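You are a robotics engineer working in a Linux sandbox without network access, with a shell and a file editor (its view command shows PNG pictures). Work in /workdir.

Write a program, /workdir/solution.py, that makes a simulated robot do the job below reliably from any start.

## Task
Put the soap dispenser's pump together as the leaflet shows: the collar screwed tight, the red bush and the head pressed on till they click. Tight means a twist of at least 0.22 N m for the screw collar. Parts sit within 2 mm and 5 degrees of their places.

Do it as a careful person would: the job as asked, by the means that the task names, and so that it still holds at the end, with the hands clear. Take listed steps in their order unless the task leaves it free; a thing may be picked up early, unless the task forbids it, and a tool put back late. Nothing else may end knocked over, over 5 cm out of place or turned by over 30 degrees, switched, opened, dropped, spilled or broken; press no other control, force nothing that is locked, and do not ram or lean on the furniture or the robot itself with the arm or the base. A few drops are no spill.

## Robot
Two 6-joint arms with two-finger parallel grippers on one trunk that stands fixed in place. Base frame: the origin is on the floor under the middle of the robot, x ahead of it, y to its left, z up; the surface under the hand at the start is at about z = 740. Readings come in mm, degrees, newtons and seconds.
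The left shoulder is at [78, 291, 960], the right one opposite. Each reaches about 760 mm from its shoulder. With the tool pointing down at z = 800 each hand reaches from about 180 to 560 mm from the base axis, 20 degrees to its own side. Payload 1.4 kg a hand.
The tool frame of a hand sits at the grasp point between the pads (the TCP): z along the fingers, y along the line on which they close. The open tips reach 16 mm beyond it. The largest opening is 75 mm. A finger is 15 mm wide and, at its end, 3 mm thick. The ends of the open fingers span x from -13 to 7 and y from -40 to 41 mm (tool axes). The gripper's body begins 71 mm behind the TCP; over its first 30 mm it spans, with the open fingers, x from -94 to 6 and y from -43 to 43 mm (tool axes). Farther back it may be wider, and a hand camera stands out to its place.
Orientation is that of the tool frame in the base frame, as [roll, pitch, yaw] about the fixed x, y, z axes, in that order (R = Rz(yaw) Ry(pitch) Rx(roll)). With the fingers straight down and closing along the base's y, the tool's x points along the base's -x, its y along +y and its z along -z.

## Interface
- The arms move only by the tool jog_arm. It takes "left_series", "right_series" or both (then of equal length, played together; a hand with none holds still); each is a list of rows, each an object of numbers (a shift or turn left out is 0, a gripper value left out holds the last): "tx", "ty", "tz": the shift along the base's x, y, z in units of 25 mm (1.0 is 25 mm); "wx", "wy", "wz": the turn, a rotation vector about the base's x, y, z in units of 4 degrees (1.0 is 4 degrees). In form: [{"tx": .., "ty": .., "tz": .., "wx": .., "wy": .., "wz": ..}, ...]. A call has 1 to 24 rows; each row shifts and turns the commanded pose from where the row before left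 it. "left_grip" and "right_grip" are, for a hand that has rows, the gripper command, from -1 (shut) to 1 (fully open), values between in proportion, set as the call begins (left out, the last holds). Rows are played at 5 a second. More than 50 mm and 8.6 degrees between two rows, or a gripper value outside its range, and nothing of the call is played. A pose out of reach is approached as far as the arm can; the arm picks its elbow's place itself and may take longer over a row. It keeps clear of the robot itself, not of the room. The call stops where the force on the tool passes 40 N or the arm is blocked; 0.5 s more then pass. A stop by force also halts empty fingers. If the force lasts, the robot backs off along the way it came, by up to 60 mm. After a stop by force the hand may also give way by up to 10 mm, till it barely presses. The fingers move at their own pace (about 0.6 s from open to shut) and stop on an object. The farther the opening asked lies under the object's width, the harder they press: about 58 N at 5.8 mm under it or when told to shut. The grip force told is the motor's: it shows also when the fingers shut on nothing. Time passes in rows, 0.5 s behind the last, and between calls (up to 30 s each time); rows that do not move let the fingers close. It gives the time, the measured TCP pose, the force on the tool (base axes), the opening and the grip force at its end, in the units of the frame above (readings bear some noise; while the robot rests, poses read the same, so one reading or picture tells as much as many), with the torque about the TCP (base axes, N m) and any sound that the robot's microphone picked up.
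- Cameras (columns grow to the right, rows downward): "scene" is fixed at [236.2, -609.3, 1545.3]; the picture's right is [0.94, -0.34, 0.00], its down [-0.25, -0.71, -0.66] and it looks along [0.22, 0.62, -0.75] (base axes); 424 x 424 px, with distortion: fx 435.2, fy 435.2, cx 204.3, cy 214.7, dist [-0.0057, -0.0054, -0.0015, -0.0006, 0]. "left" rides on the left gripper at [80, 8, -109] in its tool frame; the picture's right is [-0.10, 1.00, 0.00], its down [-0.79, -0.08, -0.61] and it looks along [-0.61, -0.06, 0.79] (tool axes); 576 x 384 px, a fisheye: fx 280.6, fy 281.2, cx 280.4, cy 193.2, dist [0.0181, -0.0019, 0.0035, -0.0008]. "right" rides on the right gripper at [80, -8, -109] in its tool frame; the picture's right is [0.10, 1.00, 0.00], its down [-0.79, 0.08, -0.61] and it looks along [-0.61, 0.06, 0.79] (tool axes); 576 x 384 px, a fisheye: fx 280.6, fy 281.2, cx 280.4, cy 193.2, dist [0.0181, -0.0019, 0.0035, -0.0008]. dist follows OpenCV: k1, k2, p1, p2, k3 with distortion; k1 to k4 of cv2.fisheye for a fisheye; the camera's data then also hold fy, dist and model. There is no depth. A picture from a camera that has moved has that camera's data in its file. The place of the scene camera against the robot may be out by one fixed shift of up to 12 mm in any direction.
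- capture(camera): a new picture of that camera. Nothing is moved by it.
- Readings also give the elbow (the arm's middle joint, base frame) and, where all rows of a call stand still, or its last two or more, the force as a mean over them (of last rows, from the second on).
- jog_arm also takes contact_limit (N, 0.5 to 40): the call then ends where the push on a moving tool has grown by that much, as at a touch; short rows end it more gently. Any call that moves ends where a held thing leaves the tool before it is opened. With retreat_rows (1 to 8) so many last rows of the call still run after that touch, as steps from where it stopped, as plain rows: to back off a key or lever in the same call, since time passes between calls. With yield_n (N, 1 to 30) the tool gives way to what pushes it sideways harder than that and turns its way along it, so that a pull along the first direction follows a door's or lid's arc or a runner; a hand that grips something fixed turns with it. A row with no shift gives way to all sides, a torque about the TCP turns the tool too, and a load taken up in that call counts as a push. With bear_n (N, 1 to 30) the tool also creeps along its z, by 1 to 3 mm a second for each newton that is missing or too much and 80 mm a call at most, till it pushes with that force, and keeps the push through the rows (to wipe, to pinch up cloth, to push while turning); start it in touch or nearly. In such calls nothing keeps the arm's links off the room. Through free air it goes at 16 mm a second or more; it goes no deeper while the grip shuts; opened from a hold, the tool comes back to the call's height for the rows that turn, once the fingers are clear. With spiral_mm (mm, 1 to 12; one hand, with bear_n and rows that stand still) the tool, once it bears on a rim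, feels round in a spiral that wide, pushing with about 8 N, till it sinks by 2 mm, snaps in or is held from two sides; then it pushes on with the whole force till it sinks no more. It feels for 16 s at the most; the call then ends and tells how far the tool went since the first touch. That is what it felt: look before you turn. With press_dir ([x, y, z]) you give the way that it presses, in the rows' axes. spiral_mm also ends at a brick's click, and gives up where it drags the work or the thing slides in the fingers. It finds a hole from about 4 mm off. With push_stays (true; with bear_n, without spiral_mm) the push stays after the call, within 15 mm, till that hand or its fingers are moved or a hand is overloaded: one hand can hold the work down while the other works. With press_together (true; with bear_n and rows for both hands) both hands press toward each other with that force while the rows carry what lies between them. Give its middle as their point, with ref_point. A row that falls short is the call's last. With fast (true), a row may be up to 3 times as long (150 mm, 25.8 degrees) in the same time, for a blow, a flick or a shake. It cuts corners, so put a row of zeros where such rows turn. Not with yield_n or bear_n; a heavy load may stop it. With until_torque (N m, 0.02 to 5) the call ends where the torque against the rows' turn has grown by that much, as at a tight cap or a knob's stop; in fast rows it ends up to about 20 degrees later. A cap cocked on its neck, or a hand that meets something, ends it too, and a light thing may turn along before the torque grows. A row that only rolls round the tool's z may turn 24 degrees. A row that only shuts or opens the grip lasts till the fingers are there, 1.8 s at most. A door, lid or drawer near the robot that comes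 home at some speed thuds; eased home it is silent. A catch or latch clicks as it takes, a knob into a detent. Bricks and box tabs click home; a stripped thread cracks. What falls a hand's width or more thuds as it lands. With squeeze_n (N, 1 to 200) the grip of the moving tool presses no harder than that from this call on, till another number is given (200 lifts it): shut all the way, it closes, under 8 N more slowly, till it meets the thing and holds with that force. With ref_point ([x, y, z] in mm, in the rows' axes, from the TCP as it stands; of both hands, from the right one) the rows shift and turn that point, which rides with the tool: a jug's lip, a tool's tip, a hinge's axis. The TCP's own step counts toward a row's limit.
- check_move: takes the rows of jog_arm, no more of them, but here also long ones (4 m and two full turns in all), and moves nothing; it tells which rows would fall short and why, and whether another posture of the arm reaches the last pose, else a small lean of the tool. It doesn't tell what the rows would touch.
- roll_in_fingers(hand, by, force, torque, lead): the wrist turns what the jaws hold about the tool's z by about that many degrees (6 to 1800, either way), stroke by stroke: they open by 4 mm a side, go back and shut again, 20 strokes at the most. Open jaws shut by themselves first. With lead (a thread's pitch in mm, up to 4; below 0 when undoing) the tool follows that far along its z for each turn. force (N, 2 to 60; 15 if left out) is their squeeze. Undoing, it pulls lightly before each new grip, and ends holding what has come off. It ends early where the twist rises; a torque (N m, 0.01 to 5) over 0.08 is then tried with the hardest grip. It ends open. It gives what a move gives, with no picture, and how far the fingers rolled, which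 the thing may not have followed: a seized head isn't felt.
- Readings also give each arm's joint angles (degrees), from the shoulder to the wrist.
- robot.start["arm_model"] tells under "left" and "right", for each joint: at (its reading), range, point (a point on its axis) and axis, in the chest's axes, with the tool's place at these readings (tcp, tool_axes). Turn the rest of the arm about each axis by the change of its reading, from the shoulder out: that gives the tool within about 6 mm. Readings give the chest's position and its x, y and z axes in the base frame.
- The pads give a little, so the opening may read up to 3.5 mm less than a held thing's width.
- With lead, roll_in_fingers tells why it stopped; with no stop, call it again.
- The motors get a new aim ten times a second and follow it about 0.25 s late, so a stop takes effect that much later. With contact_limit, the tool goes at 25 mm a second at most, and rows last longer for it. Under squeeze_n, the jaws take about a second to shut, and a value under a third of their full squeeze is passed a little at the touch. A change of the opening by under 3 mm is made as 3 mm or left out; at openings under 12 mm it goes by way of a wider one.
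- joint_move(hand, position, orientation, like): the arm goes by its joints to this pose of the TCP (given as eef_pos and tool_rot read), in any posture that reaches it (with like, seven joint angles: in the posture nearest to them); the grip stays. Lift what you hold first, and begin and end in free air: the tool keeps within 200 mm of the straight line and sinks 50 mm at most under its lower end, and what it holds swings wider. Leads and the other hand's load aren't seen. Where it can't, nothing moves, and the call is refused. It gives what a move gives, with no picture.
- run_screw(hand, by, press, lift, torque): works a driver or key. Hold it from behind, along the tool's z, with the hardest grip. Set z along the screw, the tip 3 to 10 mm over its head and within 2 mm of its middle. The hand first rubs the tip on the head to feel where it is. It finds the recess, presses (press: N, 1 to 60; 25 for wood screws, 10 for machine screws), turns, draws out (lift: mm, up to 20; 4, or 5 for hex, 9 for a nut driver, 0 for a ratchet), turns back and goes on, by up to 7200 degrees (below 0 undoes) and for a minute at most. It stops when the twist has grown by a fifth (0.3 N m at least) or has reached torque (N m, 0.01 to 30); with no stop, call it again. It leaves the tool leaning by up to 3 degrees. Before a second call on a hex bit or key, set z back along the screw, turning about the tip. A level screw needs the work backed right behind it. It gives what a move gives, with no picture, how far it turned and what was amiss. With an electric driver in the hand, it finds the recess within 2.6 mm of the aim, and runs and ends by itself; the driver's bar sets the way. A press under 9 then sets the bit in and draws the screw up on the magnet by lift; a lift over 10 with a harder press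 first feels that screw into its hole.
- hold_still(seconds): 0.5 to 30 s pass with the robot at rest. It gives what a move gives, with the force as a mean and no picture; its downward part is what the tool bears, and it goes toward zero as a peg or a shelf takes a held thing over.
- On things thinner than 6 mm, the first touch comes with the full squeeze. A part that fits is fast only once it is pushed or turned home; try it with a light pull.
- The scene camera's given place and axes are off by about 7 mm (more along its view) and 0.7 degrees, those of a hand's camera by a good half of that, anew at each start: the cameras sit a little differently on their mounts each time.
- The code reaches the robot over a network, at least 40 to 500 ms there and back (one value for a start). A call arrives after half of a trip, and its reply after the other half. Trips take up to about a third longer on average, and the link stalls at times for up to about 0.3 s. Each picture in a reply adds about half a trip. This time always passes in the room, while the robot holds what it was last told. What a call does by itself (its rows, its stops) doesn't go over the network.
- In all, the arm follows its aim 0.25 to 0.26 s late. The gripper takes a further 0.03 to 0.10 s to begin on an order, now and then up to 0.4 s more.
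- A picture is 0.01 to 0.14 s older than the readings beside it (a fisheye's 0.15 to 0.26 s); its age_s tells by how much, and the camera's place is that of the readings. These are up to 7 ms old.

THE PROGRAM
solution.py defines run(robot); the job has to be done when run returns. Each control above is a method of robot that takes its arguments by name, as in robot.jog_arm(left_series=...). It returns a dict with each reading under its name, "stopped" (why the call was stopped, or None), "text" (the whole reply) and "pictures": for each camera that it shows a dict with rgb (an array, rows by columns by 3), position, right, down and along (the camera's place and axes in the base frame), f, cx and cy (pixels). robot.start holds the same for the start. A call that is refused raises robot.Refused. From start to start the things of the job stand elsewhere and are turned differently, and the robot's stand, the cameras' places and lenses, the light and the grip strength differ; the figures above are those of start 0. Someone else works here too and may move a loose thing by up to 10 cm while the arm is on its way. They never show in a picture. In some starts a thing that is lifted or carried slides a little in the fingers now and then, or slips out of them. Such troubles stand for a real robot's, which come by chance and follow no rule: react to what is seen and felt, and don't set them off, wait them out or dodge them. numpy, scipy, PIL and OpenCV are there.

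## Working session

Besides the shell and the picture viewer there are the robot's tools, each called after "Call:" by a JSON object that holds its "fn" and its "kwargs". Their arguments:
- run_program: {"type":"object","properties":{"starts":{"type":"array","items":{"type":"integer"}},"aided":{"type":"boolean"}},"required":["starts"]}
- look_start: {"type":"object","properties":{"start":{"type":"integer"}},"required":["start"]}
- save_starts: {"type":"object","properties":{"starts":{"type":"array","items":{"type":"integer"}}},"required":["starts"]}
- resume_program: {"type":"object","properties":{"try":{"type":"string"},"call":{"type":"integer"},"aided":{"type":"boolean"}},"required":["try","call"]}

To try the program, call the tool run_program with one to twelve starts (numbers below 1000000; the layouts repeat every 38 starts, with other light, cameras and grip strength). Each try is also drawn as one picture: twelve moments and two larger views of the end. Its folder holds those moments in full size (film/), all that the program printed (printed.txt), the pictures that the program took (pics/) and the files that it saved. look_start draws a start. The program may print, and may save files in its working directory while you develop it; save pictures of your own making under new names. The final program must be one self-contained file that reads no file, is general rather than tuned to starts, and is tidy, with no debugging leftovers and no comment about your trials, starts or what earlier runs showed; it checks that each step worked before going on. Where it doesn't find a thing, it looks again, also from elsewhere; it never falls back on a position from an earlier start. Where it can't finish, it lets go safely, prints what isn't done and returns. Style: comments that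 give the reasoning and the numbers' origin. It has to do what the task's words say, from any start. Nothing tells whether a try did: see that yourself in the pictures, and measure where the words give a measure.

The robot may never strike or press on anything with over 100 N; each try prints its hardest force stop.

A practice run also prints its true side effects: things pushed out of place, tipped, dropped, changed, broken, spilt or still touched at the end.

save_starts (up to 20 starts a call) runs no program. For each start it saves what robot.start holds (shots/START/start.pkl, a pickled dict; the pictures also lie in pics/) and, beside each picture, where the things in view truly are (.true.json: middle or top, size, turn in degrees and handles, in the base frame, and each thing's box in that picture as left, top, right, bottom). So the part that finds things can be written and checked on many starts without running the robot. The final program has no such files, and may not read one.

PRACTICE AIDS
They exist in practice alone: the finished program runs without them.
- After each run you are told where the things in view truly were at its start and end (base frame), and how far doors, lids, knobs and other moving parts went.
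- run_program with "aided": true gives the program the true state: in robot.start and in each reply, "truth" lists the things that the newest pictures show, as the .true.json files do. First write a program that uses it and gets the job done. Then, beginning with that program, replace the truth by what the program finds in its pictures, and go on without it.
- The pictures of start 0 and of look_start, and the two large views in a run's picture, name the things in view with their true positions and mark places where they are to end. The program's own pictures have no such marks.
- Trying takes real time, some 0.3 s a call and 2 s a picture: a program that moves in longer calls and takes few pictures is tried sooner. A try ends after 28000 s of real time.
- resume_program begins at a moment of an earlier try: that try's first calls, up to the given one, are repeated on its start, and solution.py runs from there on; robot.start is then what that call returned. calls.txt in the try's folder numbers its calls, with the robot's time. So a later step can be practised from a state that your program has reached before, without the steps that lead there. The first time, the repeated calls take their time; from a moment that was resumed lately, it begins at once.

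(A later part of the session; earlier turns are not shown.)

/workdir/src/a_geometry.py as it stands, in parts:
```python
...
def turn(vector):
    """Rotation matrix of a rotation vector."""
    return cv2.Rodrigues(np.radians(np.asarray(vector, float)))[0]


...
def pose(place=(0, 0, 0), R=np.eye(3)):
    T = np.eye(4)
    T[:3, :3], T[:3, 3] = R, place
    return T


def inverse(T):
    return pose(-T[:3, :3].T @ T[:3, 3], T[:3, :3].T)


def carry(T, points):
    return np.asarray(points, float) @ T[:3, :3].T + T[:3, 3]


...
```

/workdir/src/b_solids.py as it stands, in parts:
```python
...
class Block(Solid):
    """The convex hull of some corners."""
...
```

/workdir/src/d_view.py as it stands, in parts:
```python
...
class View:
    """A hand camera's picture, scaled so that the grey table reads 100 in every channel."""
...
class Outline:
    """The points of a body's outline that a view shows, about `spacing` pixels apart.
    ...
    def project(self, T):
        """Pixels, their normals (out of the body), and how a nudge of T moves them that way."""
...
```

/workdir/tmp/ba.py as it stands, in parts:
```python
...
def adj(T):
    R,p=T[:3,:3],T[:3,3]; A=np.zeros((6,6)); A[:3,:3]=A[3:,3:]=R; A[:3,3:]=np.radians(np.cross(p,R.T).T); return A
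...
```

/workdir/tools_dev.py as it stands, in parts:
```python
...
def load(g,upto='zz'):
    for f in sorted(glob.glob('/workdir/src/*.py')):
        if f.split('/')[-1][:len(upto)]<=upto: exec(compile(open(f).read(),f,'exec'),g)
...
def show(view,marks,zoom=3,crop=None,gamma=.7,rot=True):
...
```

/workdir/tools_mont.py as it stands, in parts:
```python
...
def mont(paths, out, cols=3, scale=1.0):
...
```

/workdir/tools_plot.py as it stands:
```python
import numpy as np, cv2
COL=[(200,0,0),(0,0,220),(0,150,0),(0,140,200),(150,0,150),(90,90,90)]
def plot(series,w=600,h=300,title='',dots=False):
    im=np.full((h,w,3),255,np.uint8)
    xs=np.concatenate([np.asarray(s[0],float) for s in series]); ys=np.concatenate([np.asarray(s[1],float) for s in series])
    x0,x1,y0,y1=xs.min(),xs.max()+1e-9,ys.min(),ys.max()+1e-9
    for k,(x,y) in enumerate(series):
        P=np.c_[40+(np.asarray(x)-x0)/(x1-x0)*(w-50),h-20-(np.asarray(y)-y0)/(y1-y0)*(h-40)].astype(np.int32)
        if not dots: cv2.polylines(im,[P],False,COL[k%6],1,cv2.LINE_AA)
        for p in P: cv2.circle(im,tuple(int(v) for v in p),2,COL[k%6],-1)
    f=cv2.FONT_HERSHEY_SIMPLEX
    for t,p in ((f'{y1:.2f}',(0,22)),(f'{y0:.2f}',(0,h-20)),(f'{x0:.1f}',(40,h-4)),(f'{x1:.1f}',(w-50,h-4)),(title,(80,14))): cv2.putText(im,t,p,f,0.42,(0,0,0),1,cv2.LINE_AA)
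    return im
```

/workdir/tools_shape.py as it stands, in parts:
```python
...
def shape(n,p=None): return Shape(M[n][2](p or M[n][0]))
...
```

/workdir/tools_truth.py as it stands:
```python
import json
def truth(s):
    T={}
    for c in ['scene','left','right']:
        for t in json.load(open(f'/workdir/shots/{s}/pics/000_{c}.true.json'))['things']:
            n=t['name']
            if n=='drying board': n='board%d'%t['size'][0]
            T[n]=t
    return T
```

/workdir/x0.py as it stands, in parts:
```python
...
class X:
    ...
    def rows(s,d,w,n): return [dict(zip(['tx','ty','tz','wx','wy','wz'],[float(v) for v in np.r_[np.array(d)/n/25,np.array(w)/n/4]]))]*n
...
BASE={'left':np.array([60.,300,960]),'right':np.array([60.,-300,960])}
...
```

View /workdir/tmp/a.png

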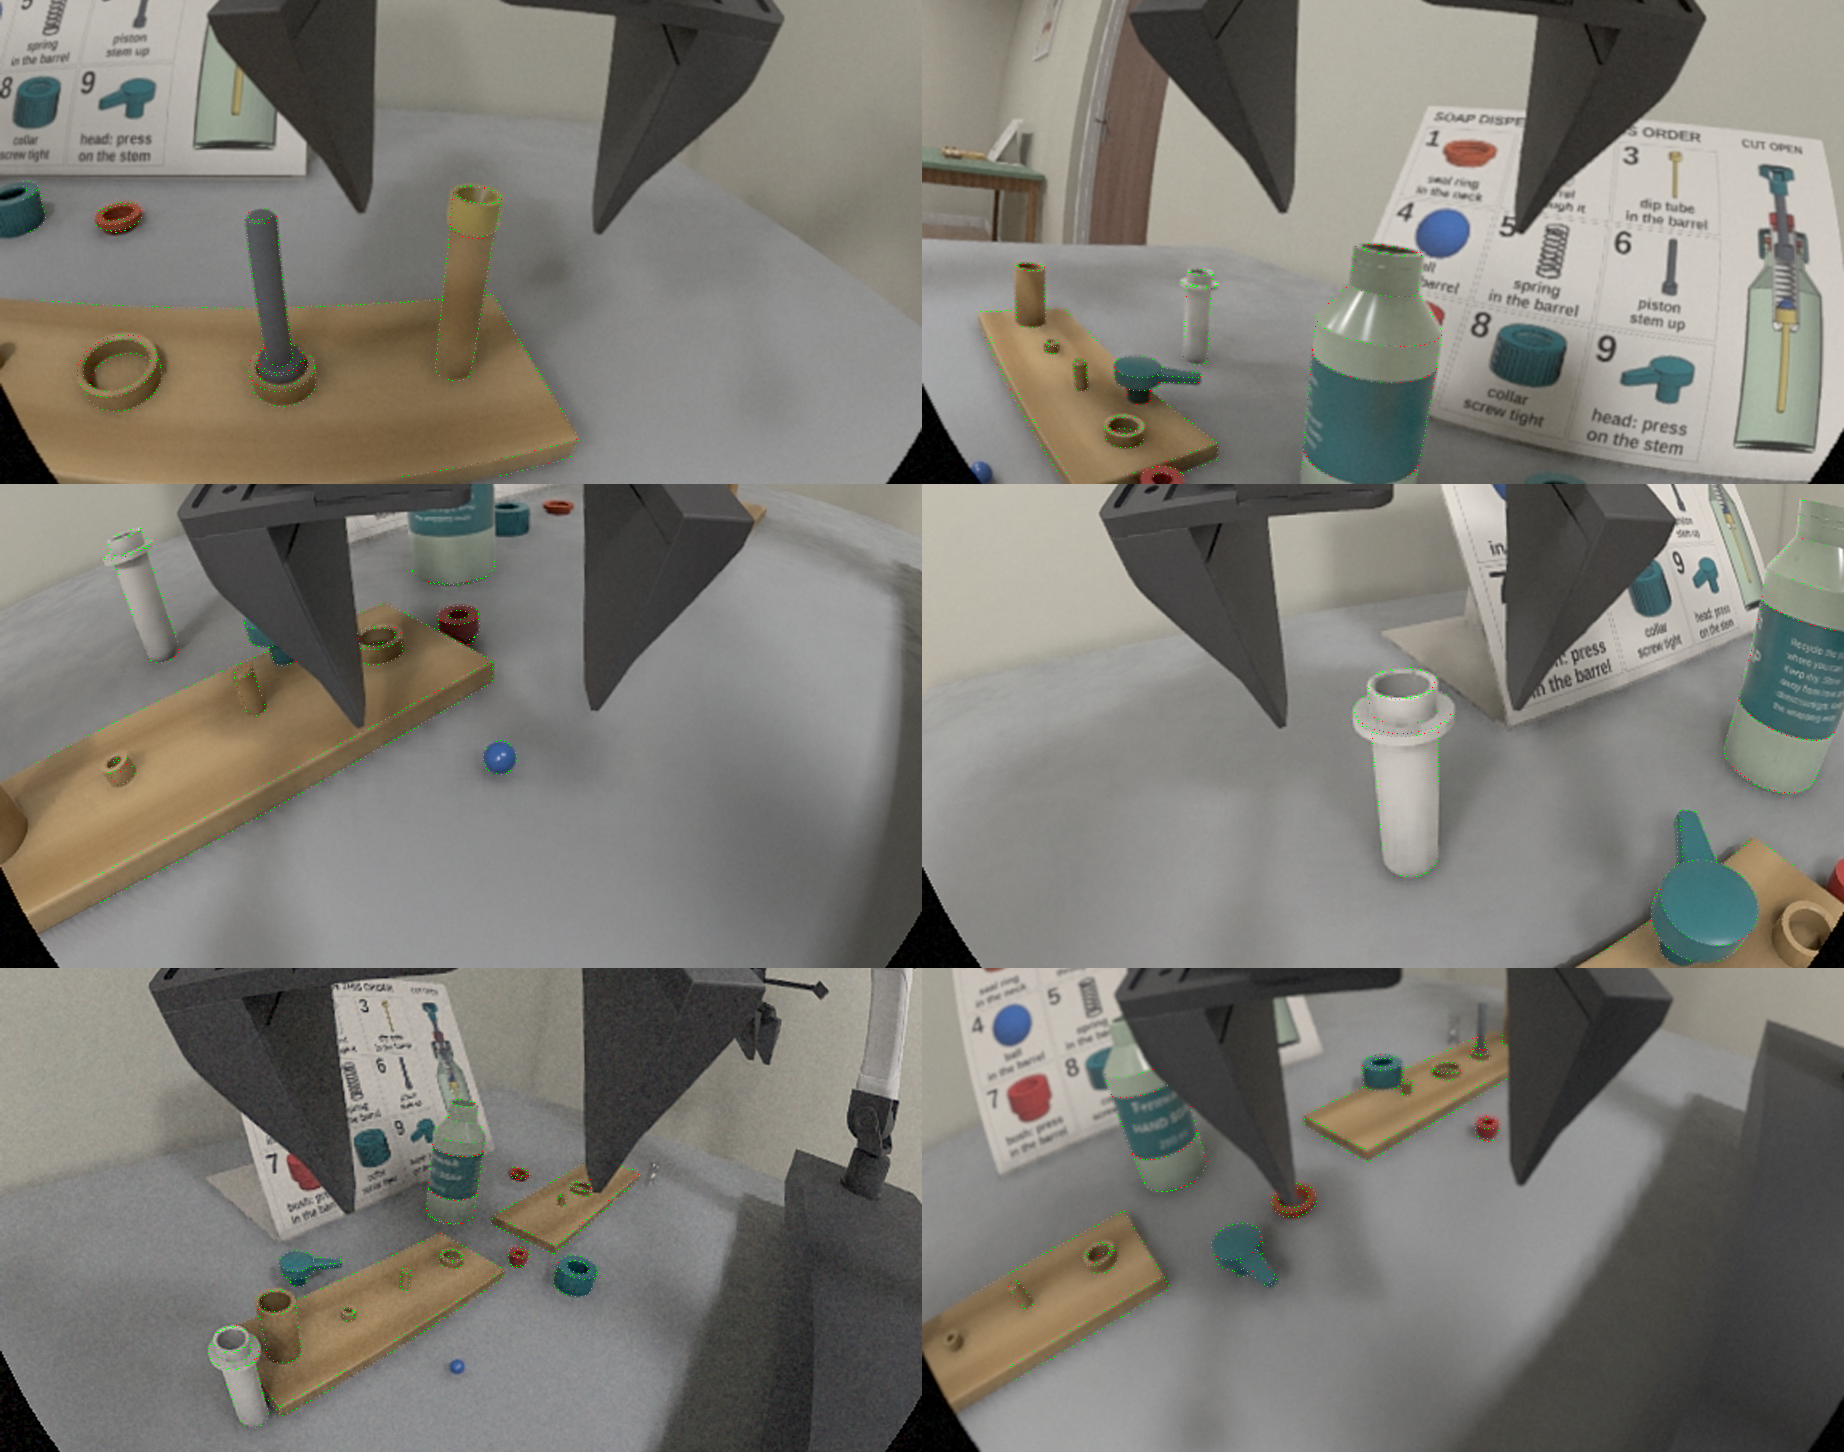

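```bash
cd /workdir && cat > tmp/kin.py <<'EOF'
import sys; sys.path.insert(0,'/workdir'); sys.path.insert(0,'/workdir/tmp')
from ba import *
D,dim=pickle.load(open('tmp/ba_out.pkl','rb'))
Rx,Ry,Rz=[(lambda a,e=e:turn(e*a)) for e in np.eye(3)]
def chain(h,q):
    F=[pose(x0.BASE[h],Rz(q[0]))]; F.append(F[-1]@pose([20,0,0],Ry(q[1]))); F.append(F[-1]@pose([0,0,264],Ry(q[2]-13.76))); F.append(F[-1]@pose([0,0,252.24],Ry(q[3]+13.76))); F.append(F[-1]@pose([0,0,74],Rx(q[4]))); F.append(F[-1]@pose(R=Rz(q[5])))
    return F
AX=[2,1,1,1,0,2]
def torques(h,q):
    F=chain(h,q); ms=[(1,1.3,[0,0,132]),(2,1.0,[0,0,125]),(3,.4,[0,0,50]),(4,.35,[0,0,30]),(5,.7,[5,0,60])]; t=np.zeros(6)
    for i,m,c in ms:
        for j in range(i+1): t[j]+=np.cross(carry(F[i],c)-F[j][:3,3],[0,0,-9.81*m])@F[j][:3,AX[j]]/1000
    return t
def design(h,o,M):
    F=chain(h,o['q']); C=F[-1]@pose([44,0,166.3])@M; y=gap(C,o['C']); A=[adj(inverse(C)@f) for f in F]; Jq=np.array([A[j][:,3+AX[j]] for j in range(6)]).T
    X={'off':(Jq,3),'mount':(np.eye(6),np.array([.7,.7,.7,.3,.3,.3])),'sag':((Jq*torques(h,o['q']))[:,1:5],np.array([.2,.2,1,1])),'dir':(Jq*np.sign(o['dir']) if o['dir'] is not None else 0*Jq,.3),
       'gain':(Jq*(o['q']-[0,20,90,40,0,0])/100,1),'base':(adj(inverse(C)@pose(x0.BASE[h])),np.array([3,3,3,.5,.5,.5])),'len':(np.array([A[j][:,2] for j in (1,2,3)]).T,2),
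       'sin':(np.c_[Jq*np.sin(np.radians(o['q'])),Jq*np.cos(np.radians(o['q']))],1),'tool':(adj(inverse(M)),np.array([3,3,3,2,2,2])),'tq':((Jq*np.tanh(torques(h,o['q'])/.3))[:,3:5],1)}
    return y,X
def fitm(d,h,feats,verbose=False):
    M=d['M'][h]; O=[o for o in d['obs'] if o['h']==h and o['tag']=='cal']; rows=[design(h,o,M) for o in O]
    Cs=[np.linalg.inv(o['info']+1e-4*np.eye(6))*4 for o in O]; good=np.array([np.sqrt(np.diag(c)[:3]).max()<1.2 for c in Cs])
    Xs=[np.hstack([X[f][0] for f in feats]) for y,X in rows]; sd=np.concatenate([np.ones(rows[0][1][f][0].shape[1])*rows[0][1][f][1] for f in feats]); w=good*1.
    M_=np.array([y for y,X in rows]); Ws=[np.linalg.inv(c+np.diag([.3,.3,.3,.06,.06,.06])**2) for c in Cs]
    for _ in range(8):
        H=np.diag(1/sd**2)+sum(k*X.T@W@X for k,X,W in zip(w,Xs,Ws)); x=np.linalg.solve(H,sum(k*X.T@W@y for k,X,W,y in zip(w,Xs,Ws,M_))); r=M_-np.array(Xs)@x
        chi=np.array([e@W@e for e,W in zip(r,Ws)]); w=good/(1+(chi/(3*np.median(chi[good])))**2)
    s=np.sqrt(np.diag(np.linalg.inv(H)))
    rt=r@adj(pose([0,0,-135])).T
    print(h,good.sum(),'+'.join(feats).ljust(40),'chi',np.median(chi[good]).round(1),'mad at tcp',np.median(abs(rt[good]),0)*1.48)
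    if verbose:
        i=0
        for f in feats: n=rows[0][1][f][0].shape[1]; print('    ',f,x[i:i+n],'+-',s[i:i+n]); i+=n
    return O,r,good
if __name__=='__main__':
  for d in D[1:3]:
    for h in('left','right'):
        for feats in (['off','mount'],['off','mount','sag'],['off','mount','dir'],['off','mount','gain'],['off','mount','tool'],['off','mount','sag','dir','gain'],['off','mount','sag','dir','gain','base','len','sin','tool','tq']): fitm(d,h,feats)
EOF
export OMP_NUM_THREADS=1; python3 tmp/kin.py
```

```text
left 34 off+mount                                chi 61.3 mad at tcp [1.85 2.28 0.91 0.22 0.23 0.36]
left 34 off+mount+sag                            chi 28.3 mad at tcp [1.33 1.6  0.56 0.19 0.12 0.34]
left 34 off+mount+dir                            chi 25.2 mad at tcp [1.17 1.38 0.67 0.25 0.15 0.32]
left 34 off+mount+gain                           chi 24.8 mad at tcp [1.18 1.37 0.45 0.24 0.08 0.34]
left 34 off+mount+tool                           chi 60.7 mad at tcp [1.88 2.22 0.89 0.2  0.23 0.37]
left 34 off+mount+sag+dir+gain                   chi 22.8 mad at tcp [1.02 1.22 0.46 0.2  0.06 0.34]
left 34 off+mount+sag+dir+gain+base+len+sin+tool+tq chi 3.8 mad at tcp [0.71 0.4  0.26 0.08 0.06 0.07]
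right 35 off+mount                                chi 47.6 mad at tcp [2.38 1.63 2.02 0.2  0.18 0.18]
right 35 off+mount+sag                            chi 41.6 mad at tcp [1.82 1.51 1.4  0.19 0.24 0.16]
right 35 off+mount+dir                            chi 42.5 mad at tcp [2.32 1.29 1.74 0.2  0.21 0.18]
right 35 off+mount+gain                           chi 38.3 mad at tcp [1.56 1.77 1.45 0.19 0.19 0.16]
right 35 off+mount+tool                           chi 47.3 mad at tcp [2.31 1.75 2.22 0.2  0.19 0.18]
right 35 off+mount+sag+dir+gain                   chi 31.2 mad at tcp [1.7  1.54 1.35 0.22 0.25 0.12]
right 35 off+mount+sag+dir+gain+base+len+sin+tool+tq chi 3.7 mad at tcp [0.46 0.42 0.46 0.09 0.09 0.08]
left 34 off+mount                                chi 28.9 mad at tcp [1.91 1.2  1.1  0.16 0.18 0.18]
left 34 off+mount+sag                            chi 20.4 mad at tcp [1.55 0.97 0.69 0.17 0.17 0.17]
left 34 off+mount+dir                            chi 17.6 mad at tcp [1.23 0.9  0.96 0.13 0.15 0.15]
left 34 off+mount+gain                           chi 14.5 mad at tcp [0.96 0.86 0.71 0.19 0.17 0.22]
left 34 off+mount+tool                           chi 29.4 mad at tcp [1.9  1.3  0.85 0.14 0.18 0.19]
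left 34 off+mount+sag+dir+gain                   chi 12.4 mad at tcp [0.94 0.83 0.74 0.17 0.14 0.19]
left 34 off+mount+sag+dir+gain+base+len+sin+tool+tq chi 3.2 mad at tcp [0.35 0.31 0.39 0.08 0.12 0.04]
right 36 off+mount                                chi 164.4 mad at tcp [4.78 3.11 3.04 0.47 0.36 0.35]
right 36 off+mount+sag                            chi 145.9 mad at tcp [4.18 2.7  2.83 0.49 0.39 0.28]
right 36 off+mount+dir                            chi 116.3 mad at tcp [3.67 2.35 2.4  0.24 0.31 0.29]
right 36 off+mount+gain                           chi 115.5 mad at tcp [2.9  2.85 2.5  0.45 0.36 0.33]
right 36 off+mount+tool                           chi 161.8 mad at tcp [4.8  3.06 3.05 0.47 0.36 0.35]
right 36 off+mount+sag+dir+gain                   chi 93.9 mad at tcp [3.19 2.39 2.2  0.35 0.3  0.32]
right 36 off+mount+sag+dir+gain+base+len+sin+tool+tq chi 3.5 mad at tcp [0.45 0.52 0.58 0.07 0.07 0.07]
```

```bash
cd /workdir && cat > tmp/kin2.py <<'EOF'
import sys; sys.path.insert(0,'/workdir/tmp')
from kin import *
full=['off','mount','sag','dir','gain','base','len','sin','tool','tq']
for d,h in((D[1],'left'),(D[1],'right'),(D[3],'right')):
    for f in full[2:]: fitm(d,h,[g for g in full if g!=f])
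for d in D[1:]:
    for h in('left','right'): fitm(d,h,['off','mount','sag','dir','base','gain'],True)
EOF
export OMP_NUM_THREADS=1; python3 tmp/kin2.py
```

```text
left 34 off+mount+dir+gain+base+len+sin+tool+tq  chi 3.9 mad at tcp [0.62 0.51 0.27 0.09 0.07 0.07]
left 34 off+mount+sag+gain+base+len+sin+tool+tq  chi 5.0 mad at tcp [0.71 0.5  0.37 0.09 0.08 0.09]
left 34 off+mount+sag+dir+base+len+sin+tool+tq   chi 3.8 mad at tcp [0.7  0.4  0.26 0.08 0.08 0.07]
left 34 off+mount+sag+dir+gain+len+sin+tool+tq   chi 11.6 mad at tcp [1.   1.02 0.52 0.19 0.1  0.25]
left 34 off+mount+sag+dir+gain+base+sin+tool+tq  chi 3.2 mad at tcp [0.67 0.45 0.27 0.08 0.07 0.07]
left 34 off+mount+sag+dir+gain+base+len+tool+tq  chi 3.5 mad at tcp [0.64 0.43 0.28 0.09 0.08 0.08]
left 34 off+mount+sag+dir+gain+base+len+sin+tq   chi 3.8 mad at tcp [0.71 0.4  0.27 0.08 0.07 0.07]
left 34 off+mount+sag+dir+gain+base+len+sin+tool chi 3.7 mad at tcp [0.71 0.38 0.29 0.09 0.06 0.07]
right 35 off+mount+dir+gain+base+len+sin+tool+tq  chi 3.7 mad at tcp [0.46 0.41 0.46 0.09 0.09 0.08]
right 35 off+mount+sag+gain+base+len+sin+tool+tq  chi 6.7 mad at tcp [0.63 0.34 0.46 0.11 0.12 0.08]
right 35 off+mount+sag+dir+base+len+sin+tool+tq   chi 3.5 mad at tcp [0.44 0.41 0.46 0.09 0.09 0.08]
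right 35 off+mount+sag+dir+gain+len+sin+tool+tq   chi 25.1 mad at tcp [1.39 1.1  1.3  0.15 0.18 0.1 ]
right 35 off+mount+sag+dir+gain+base+sin+tool+tq  chi 4.6 mad at tcp [0.35 0.42 0.44 0.09 0.09 0.08]
right 35 off+mount+sag+dir+gain+base+len+tool+tq  chi 3.6 mad at tcp [0.45 0.41 0.51 0.12 0.11 0.08]
right 35 off+mount+sag+dir+gain+base+len+sin+tq   chi 4.0 mad at tcp [0.44 0.41 0.45 0.09 0.1  0.08]
right 35 off+mount+sag+dir+gain+base+len+sin+tool chi 3.9 mad at tcp [0.48 0.42 0.44 0.1  0.09 0.08]
right 34 off+mount+dir+gain+base+len+sin+tool+tq  chi 2.5 mad at tcp [0.43 0.31 0.43 0.07 0.11 0.06]
right 34 off+mount+sag+gain+base+len+sin+tool+tq  chi 5.5 mad at tcp [0.65 0.36 0.46 0.07 0.14 0.1 ]
right 34 off+mount+sag+dir+base+len+sin+tool+tq   chi 2.5 mad at tcp [0.4  0.33 0.44 0.07 0.11 0.06]
right 34 off+mount+sag+dir+gain+len+sin+tool+tq   chi 10.8 mad at tcp [0.67 0.84 0.47 0.19 0.14 0.18]
right 34 off+mount+sag+dir+gain+base+sin+tool+tq  chi 2.3 mad at tcp [0.44 0.39 0.52 0.08 0.09 0.07]
right 34 off+mount+sag+dir+gain+base+len+tool+tq  chi 2.9 mad at tcp [0.47 0.24 0.41 0.07 0.12 0.08]
right 34 off+mount+sag+dir+gain+base+len+sin+tq   chi 2.5 mad at tcp [0.41 0.31 0.43 0.07 0.11 0.06]
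right 34 off+mount+sag+dir+gain+base+len+sin+tool chi 2.6 mad at tcp [0.37 0.33 0.43 0.07 0.11 0.07]
left 34 off+mount+sag+dir+base+gain              chi 3.7 mad at tcp [0.61 0.4  0.3  0.1  0.09 0.08]
     off [-0.25  0.25 -0.42  1.7  -0.4  -0.06] +- [0.5  0.47 0.47 0.25 0.04 0.23]
     mount [ 0.07 -0.13 -0.28 -0.11 -0.06 -0.09] +- [0.48 0.35 0.35 0.04 0.14 0.18]
     sag [0.08 0.02 0.63 0.11] +- [0.06 0.09 0.2  0.71]
     dir [-0.13 -0.01  0.   -0.02 -0.1  -0.05] +- [0.02 0.02 0.02 0.02 0.02 0.02]
     base [ 5.82  2.83 -2.3  -0.11 -1.15 -0.01] +- [0.35 0.37 0.97 0.04 0.07 0.49]
     gain [ 0.21 -0.06  0.47  0.32 -0.31 -0.01] +- [0.09 0.75 0.14 0.34 0.59 0.04]
right 35 off+mount+sag+dir+base+gain              chi 3.9 mad at tcp [0.38 0.44 0.45 0.1  0.12 0.09]
     off [ 0.83 -0.09 -0.5  -1.82  3.4  -1.11] +- [0.5  0.43 0.41 0.19 0.04 0.23]
     mount [ 0.23  0.39 -1.22 -0.18  0.05 -0.07] +- [0.49 0.36 0.31 0.04 0.14 0.18]
     sag [0.06 0.05 0.24 0.73] +- [0.05 0.07 0.12 0.69]
     dir [-0.1  -0.02  0.   -0.02 -0.1  -0.03] +- [0.01 0.02 0.01 0.02 0.02 0.02]
     base [-7.97  4.1   3.9   0.21 -0.07  0.02] +- [0.32 0.33 0.78 0.05 0.06 0.49]
     gain [ 0.22 -0.04  0.24  0.16  0.09  0.08] +- [0.08 0.68 0.13 0.19 0.55 0.04]
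left 34 off+mount+sag+dir+base+gain              chi 4.9 mad at tcp [0.35 0.37 0.52 0.1  0.11 0.06]
     off [-0.05  0.06  0.24  1.11 -0.5   2.33] +- [0.5  0.48 0.45 0.23 0.04 0.23]
     mount [-0.08  0.19 -0.81 -0.   -0.01  0.05] +- [0.48 0.36 0.34 0.04 0.14 0.18]
     sag [ 0.07 -0.07  0.76  0.03] +- [0.06 0.08 0.18 0.71]
     dir [-0.1  -0.02 -0.   -0.03 -0.05 -0.03] +- [0.01 0.02 0.02 0.02 0.02 0.02]
     base [ 4.79 -0.54  1.06 -0.15 -0.5  -0.  ] +- [0.34 0.36 0.91 0.04 0.06 0.49]
     gain [-0.02 -0.13  0.38  0.48 -0.43 -0.03] +- [0.07 0.77 0.15 0.31 0.59 0.04]
right 36 off+mount+sag+dir+base+gain              chi 4.7 mad at tcp [0.4  0.58 0.51 0.09 0.09 0.08]
     off [-0.43  1.36 -0.99  3.46 -1.48  0.68] +- [0.5  0.41 0.4  0.18 0.03 0.23]
     mount [ 0.18  0.03 -1.04 -0.    0.09 -0.  ] +- [0.48 0.36 0.31 0.04 0.14 0.18]
     sag [-0.05  0.24  0.24  0.77] +- [0.05 0.07 0.11 0.69]
     dir [-0.11 -0.03  0.01 -0.01 -0.07 -0.03] +- [0.01 0.02 0.01 0.02 0.02 0.02]
     base [15.09 -3.54 -0.27 -0.21 -1.08 -0.01] +- [0.34 0.32 0.76 0.04 0.05 0.49]
     gain [0.24 1.51 0.31 0.18 0.21 0.06] +- [0.07 0.64 0.13 0.2  0.55 0.04]
left 33 off+mount+sag+dir+base+gain              chi 4.5 mad at tcp [0.39 0.59 0.35 0.1  0.11 0.06]
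     off [-0.23 -0.14 -0.09  1.87 -1.31 -2.73] +- [0.5  0.48 0.47 0.25 0.05 0.23]
     mount [ 0.17 -0.05 -0.83 -0.2  -0.07 -0.18] +- [0.49 0.36 0.37 0.04 0.14 0.18]
     sag [ 0.02 -0.08  0.64  0.06] +- [0.06 0.09 0.19 0.71]
     dir [-0.1  -0.03 -0.02 -0.05 -0.07 -0.03] +- [0.01 0.02 0.02 0.02 0.02 0.02]
     base [ 6.06  1.31 -0.01 -0.2   0.14 -0.01] +- [0.36 0.4  1.   0.05 0.07 0.49]
     gain [ 0.11  0.27 -0.   -0.23 -0.53 -0.01] +- [0.08 0.76 0.16 0.35 0.59 0.04]
right 34 off+mount+sag+dir+base+gain              chi 3.3 mad at tcp [0.44 0.4  0.52 0.1  0.11 0.07]
     off [-0.08  0.65 -0.38  0.01 -0.49 -2.  ] +- [0.5  0.43 0.43 0.21 0.04 0.23]
     mount [ 0.27 -0.03 -1.09 -0.05  0.13 -0.05] +- [0.48 0.38 0.32 0.04 0.14 0.18]
     sag [0.03 0.07 0.31 0.46] +- [0.05 0.08 0.12 0.71]
     dir [-0.11 -0.04 -0.01 -0.03 -0.09 -0.03] +- [0.01 0.02 0.01 0.02 0.02 0.02]
     base [ 0.45 -1.25  3.29 -0.12 -0.75 -0.  ] +- [0.36 0.34 0.85 0.05 0.06 0.49]
     gain [ 0.26  0.19  0.42  0.29 -0.1   0.13] +- [0.08 0.68 0.14 0.22 0.56 0.04]
```

```bash
cd /workdir
sed -n '/^def run/,$p' runs/008_start7/solution.py; python3 - <<'EOF'
import pickle,numpy as np
np.set_printoptions(suppress=True,linewidth=200,precision=2)
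R=pickle.load(open('runs/008_start7/rec.pkl','rb')); print(type(R),len(R),R[0] if isinstance(R,list) else R.keys())
EOF
```

```text
def run(robot):
    x=X(robot); rng=np.random.default_rng(0)
    x.go('left',[330,250,930],ori(-20,10)); x.go('right',[380,-250,900],ori(20,10),still=2)
    H=('left','right'); q={h:ik(h,*x.cmd[h]) for h in H}; home=dict(q); rec=[]
    def play(mode,Q,par):
        y0={h:qfine(h,x.r) for h in H}
        x.r=robot.jog_arm(**{h+'_series':qrows(h,q[h],Q[h]) for h in H})
        for h in H:
            rec.append(dict(mode=mode,h=h,u0=q[h],Q=np.array(Q[h]),y0=y0[h],y1=qfine(h,x.r),par=par[h],F=x.r[h+'_wrist_force'],M=x.r[h+'_moment'])); q[h]=Q[h][-1]; x.cmd[h]=fk(h,q[h])
    for k in range(110):
        Q={};P={}
        for h in H:
            y=qfine(h,x.r); sg=np.where(rng.random(6)<1/(1+np.exp((y-home[h])/1.5)),1,-1); d=sg*rng.uniform(0.1,2.2,6)*[.6,1,1,1,1,.6]
            Q[h]=[y+d,y+d]; P[h]=d
        play('step',Q,P)
        if k<45: x.cap('right','step')
    for k in range(110):
        Q={};P={}
        for h in H:
            y=qfine(h,x.r); sg=np.where(rng.random(6)<1/(1+np.exp((y-home[h])/1.5)),1,-1); d=sg*rng.uniform(0.1,2.2,6)*[.6,1,1,1,1,.6]
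            Q[h]=[y+d,y]; P[h]=d
        play('pulse',Q,P)
    pickle.dump(rec,open('rec.pkl','wb')); x.save()
    for k in range(40):
        Q={};P={}
        for h in H:
            sg=rng.choice([-1,1],6); t=home[h]+rng.normal(0,.5,6); Q[h]=[(q[h]+t-sg*2)/2,t-sg*2,t-sg*2,t-sg*1.3,t-sg*.65,t,t]; P[h]=sg
        play('again',Q,P)
    pickle.dump(rec,open('rec.pkl','wb')); x.save()
<class 'list'> 520 {'mode': 'step', 'h': 'left', 'u0': array([-10.97,   1.92, 113.17,  55.04,   1.56,   8.9 ]), 'Q': array([[-11.86,   3.7 , 113.87,  57.31,  -0.53,   8.6 ],
       [-11.86,   3.7 , 113.87,  57.31,  -0.53,   8.6 ]]), 'y0': array([-11.03,   2.06, 112.63,  55.25,   1.28,   8.66]), 'y1': array([-11.56,   3.24, 113.37,  57.15,  -0.14,   8.7 ]), 'par': array([-0.82,  1.63,  1.24,  2.06, -1.81, -0.06]), 'F': [1.1, 0.3, 1.8], 'M': [0.03, -0.04, 0.03]}
```

```bash
cd /workdir && cat > tmp/fr.py <<'EOF'
import sys; sys.path.insert(0,'/workdir')
import pickle,numpy as np,x0
from tools_plot import plot; from tools_mont import mont
np.set_printoptions(suppress=True,linewidth=200,precision=2)
R=pickle.load(open('runs/008_start7/rec.pkl','rb'))
ims=[]
for j in range(6):
    S=[[r for r in R if r['mode']=='step' and r['h']==h] for h in('left','right')]
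    ims.append(plot([([r['par'][j] for r in s],[r['Q'][-1][j]-r['y1'][j] for r in s]) for s in S],title=f'j{j} lag vs step',dots=True))
for j in range(6):
    S=[[r for r in R if r['mode']=='again' and r['h']==h and r['par'][j]==sg] for h in('left','right') for sg in(1,-1)]
    ims.append(plot([([r['Q'][-1][j]-np.mean([x['Q'][-1][j] for x in s]) for r in s],[r['Q'][-1][j]-r['y1'][j] for r in s]) for s in S],title=f'j{j} lag vs angle (ramp)',dots=True))
mont(ims,'tmp/a.png',3)
EOF
python3 tmp/fr.py
```

```text
(no output)
```

View /workdir/tmp/a.png

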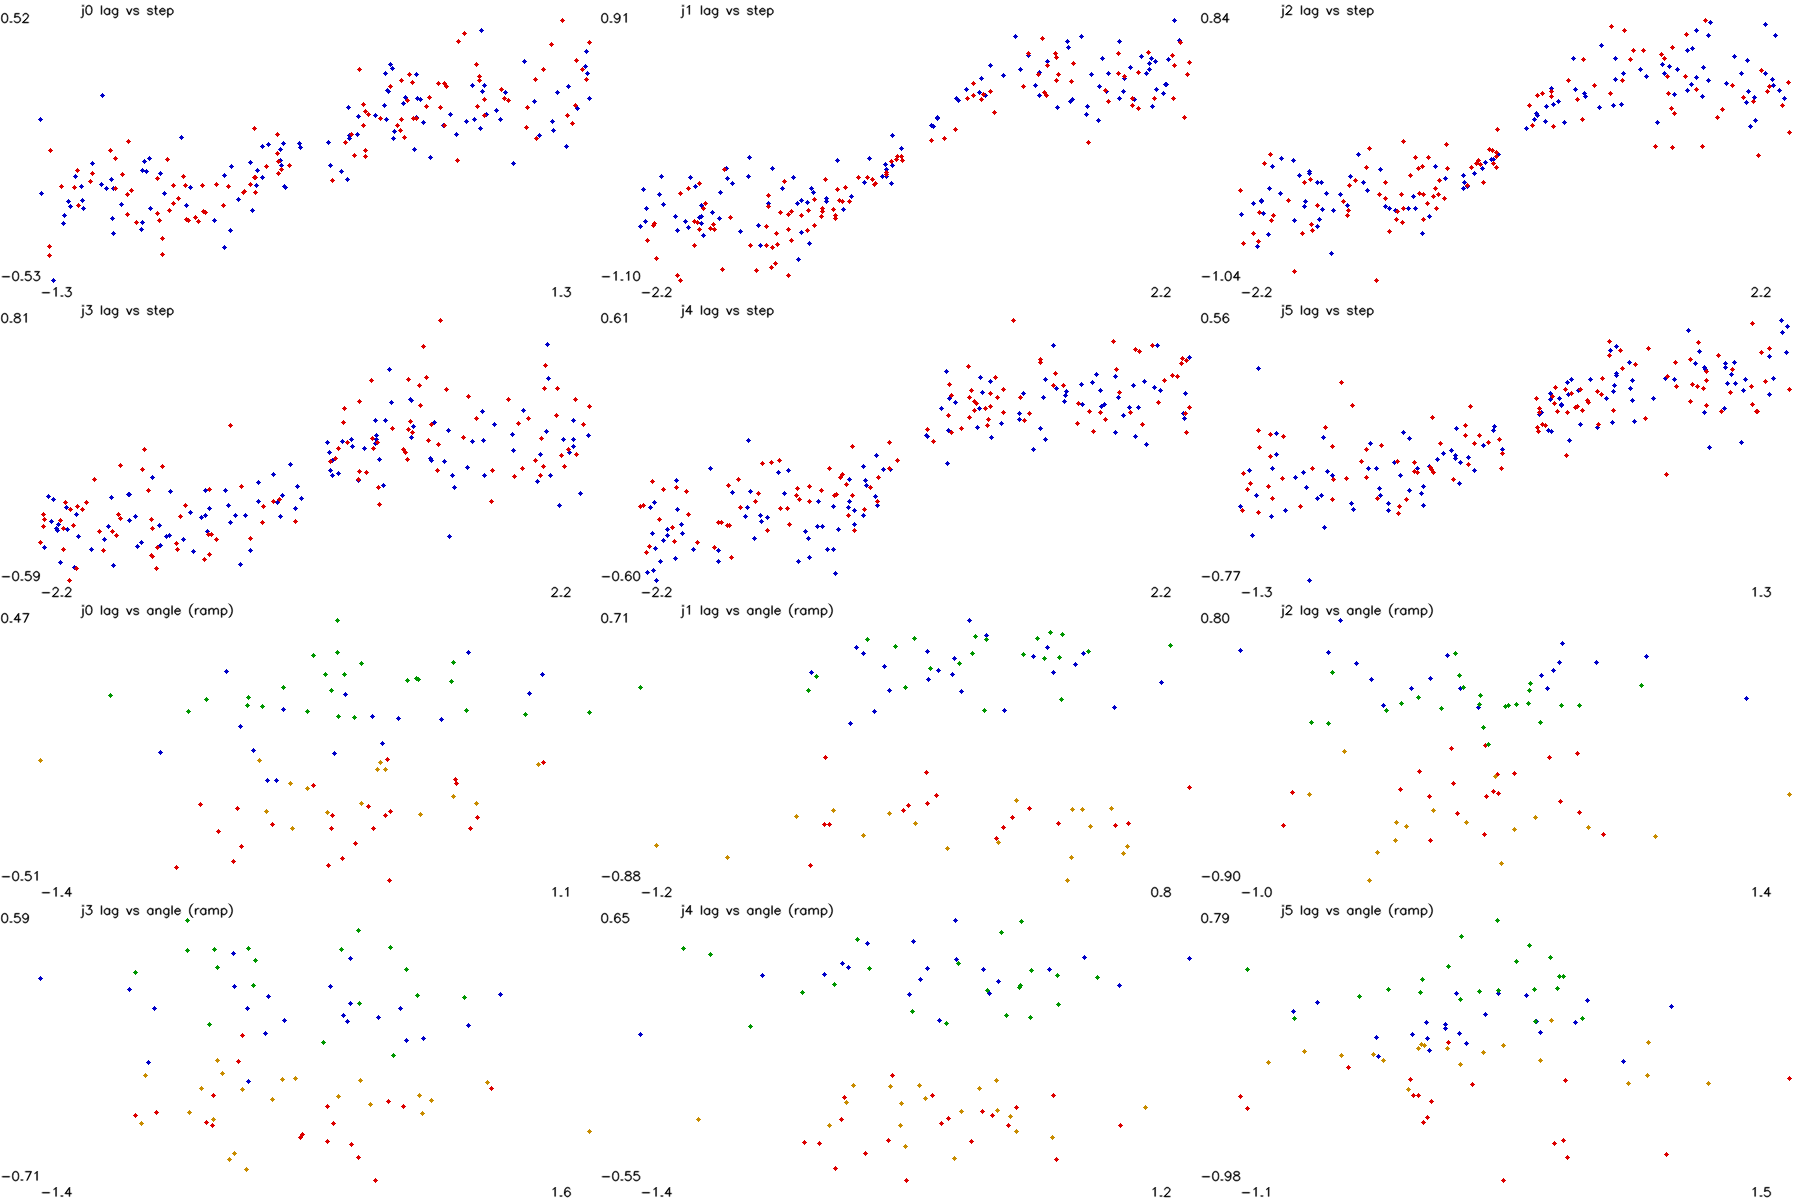

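```bash
cd /workdir && cat > tmp/t6.py <<'EOF'
import sys; sys.path.insert(0,'/workdir'); sys.path.insert(0,'/workdir/tmp')
from ba import *
from tools_truth import truth
print([(s,truth(s)['leaflet']['centre'][:2],truth(s)['leaflet']['yaw']) for s in range(38) if 'leaflet' in truth(s)])
D,dim=pickle.load(open('tmp/ba_out.pkl','rb'))
ims=[]
for d,s,ii in((D[1],4,(4,7,14,44)),(D[2],8,(10,20,40,50))):
  t=truth(s)['leaflet']; TL=pose([*t['centre'][:2],740],turn([0,0,t['yaw']+90]))
  for i in ii:
    o=d['obs'][i]; v=View(o['pic'],o['grey']); B=inverse(o['C']); marks=[]
    for sol,T in (([box('w',(-100,120),(-350,350),(740,895),3)],np.eye(4)),([Block('w',[(x,y,z) for y in(-210,210) for x,z in((-96,0),(96,0),(-96+133,265))],3)],TL),([box('w',(100,800),(-600,600),(720,740),3)],np.eye(4))):
        ol=Outline(v,sol,B@T,(),3.); marks.append((ol.project(B@T)[0],(0,255,0)))
    ims.append(show(v,marks,1.05))
mont(ims,'tmp/a.png',3)
EOF
python3 tmp/t6.py
```

```text
[(29, [701.0, 139.0], -87.0)]Traceback (most recent call last):
  File "/workdir/tmp/t6.py", line 8, in <module>
    t=truth(s)['leaflet']; TL=pose([*t['centre'][:2],740],turn([0,0,t['yaw']+90]))
      ~~~~~~~~^^^^^^^^^^^
KeyError: 'leaflet'
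```

View /workdir/tmp/a.png

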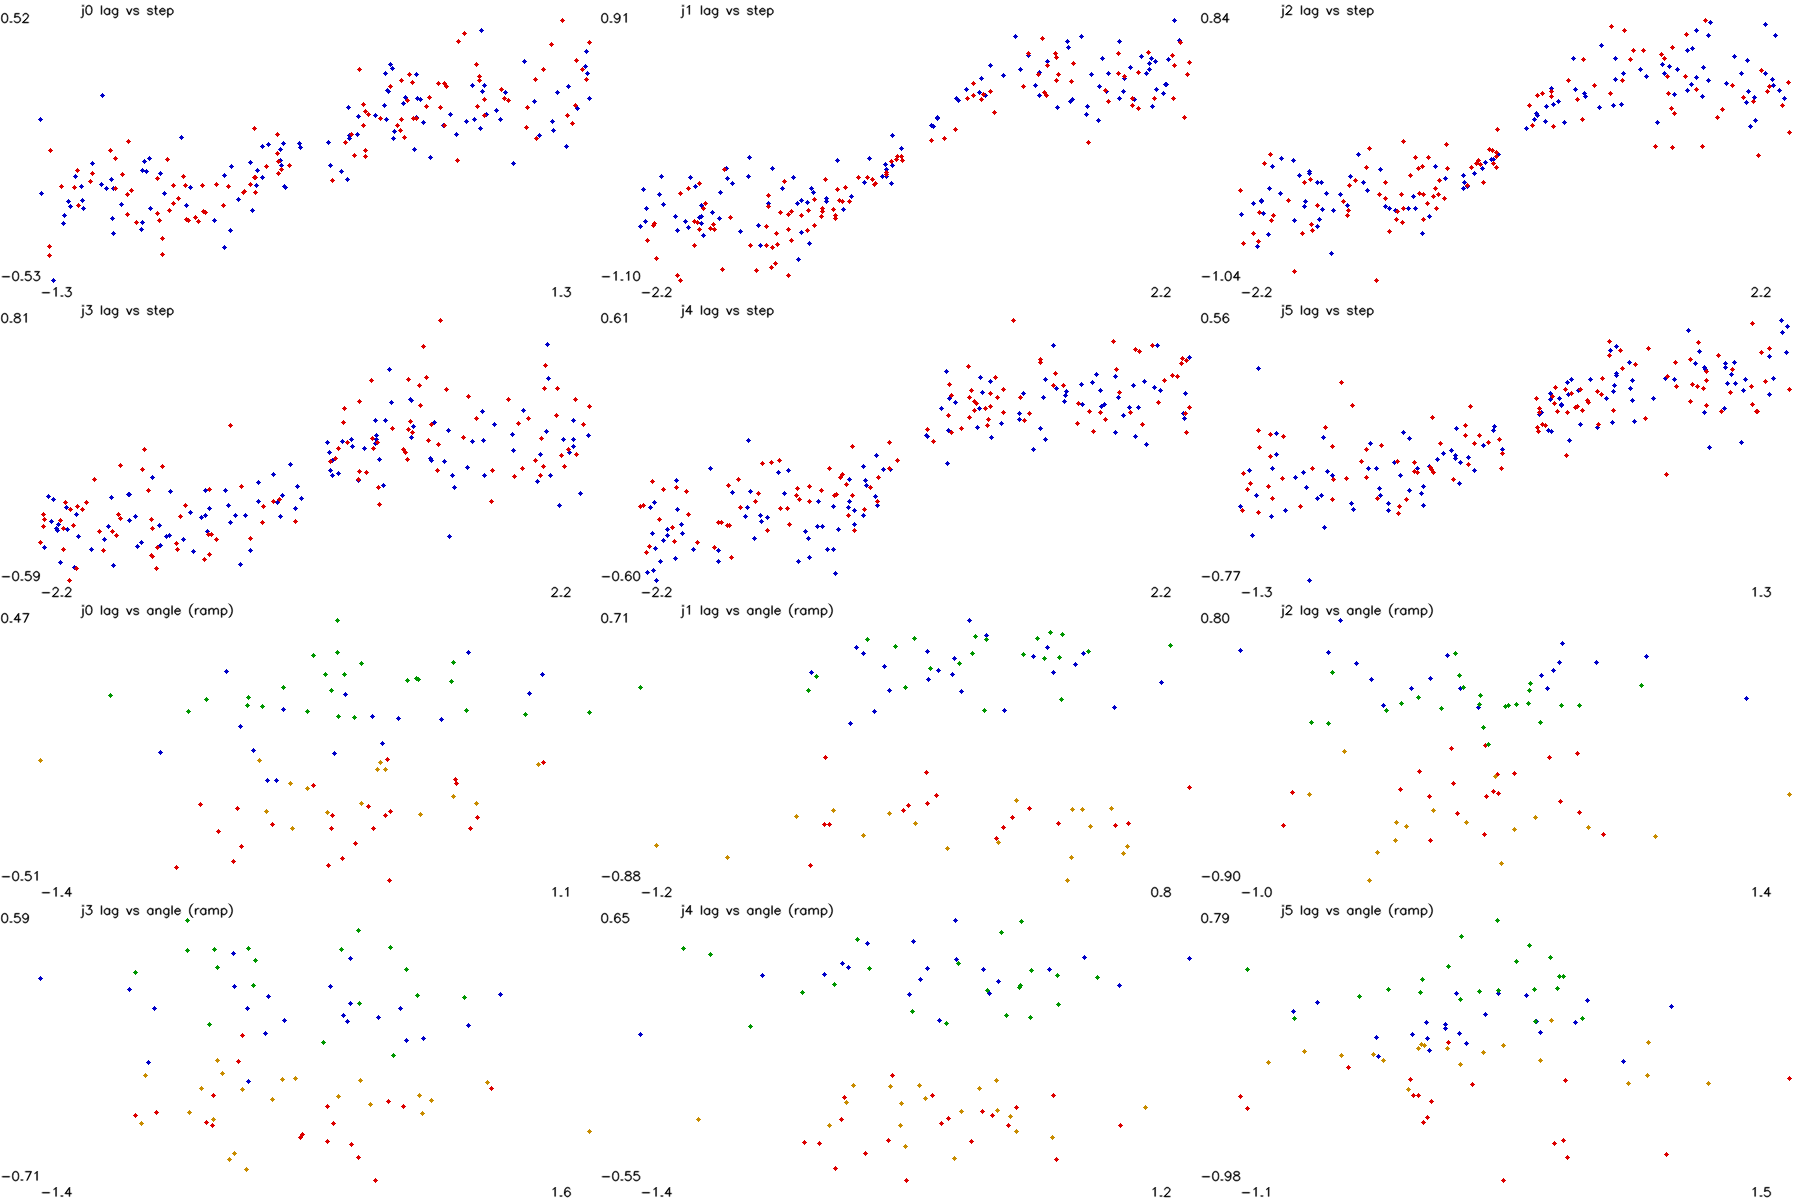

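```bash
cd /workdir && python3 - <<'EOF'
s=open('tmp/t6.py').read()
s=s.replace("t=truth(s)['leaflet'];","t=[t for l in pickle.load(open(f'runs/009_start{s}/log.pkl','rb')) for t in l['truth'] if t['name']=='leaflet'][0]; print(t);")
open('tmp/t6.py','w').write(s)
EOF
python3 tmp/t6.py
```

```text
[(29, [701.0, 139.0], -87.0)]
{'name': 'leaflet', 'centre': [734.0, -112.0, 873.0], 'size': [420.0, 193.0, 265.0], 'yaw': -85.0, 'tilt': 0, 'foot_top_z': [740.0, 1005.0]}
{'name': 'leaflet', 'centre': [721.0, 5.0, 873.0], 'size': [420.0, 193.0, 265.0], 'yaw': -87.0, 'tilt': 0, 'foot_top_z': [740.0, 1005.0]}
```

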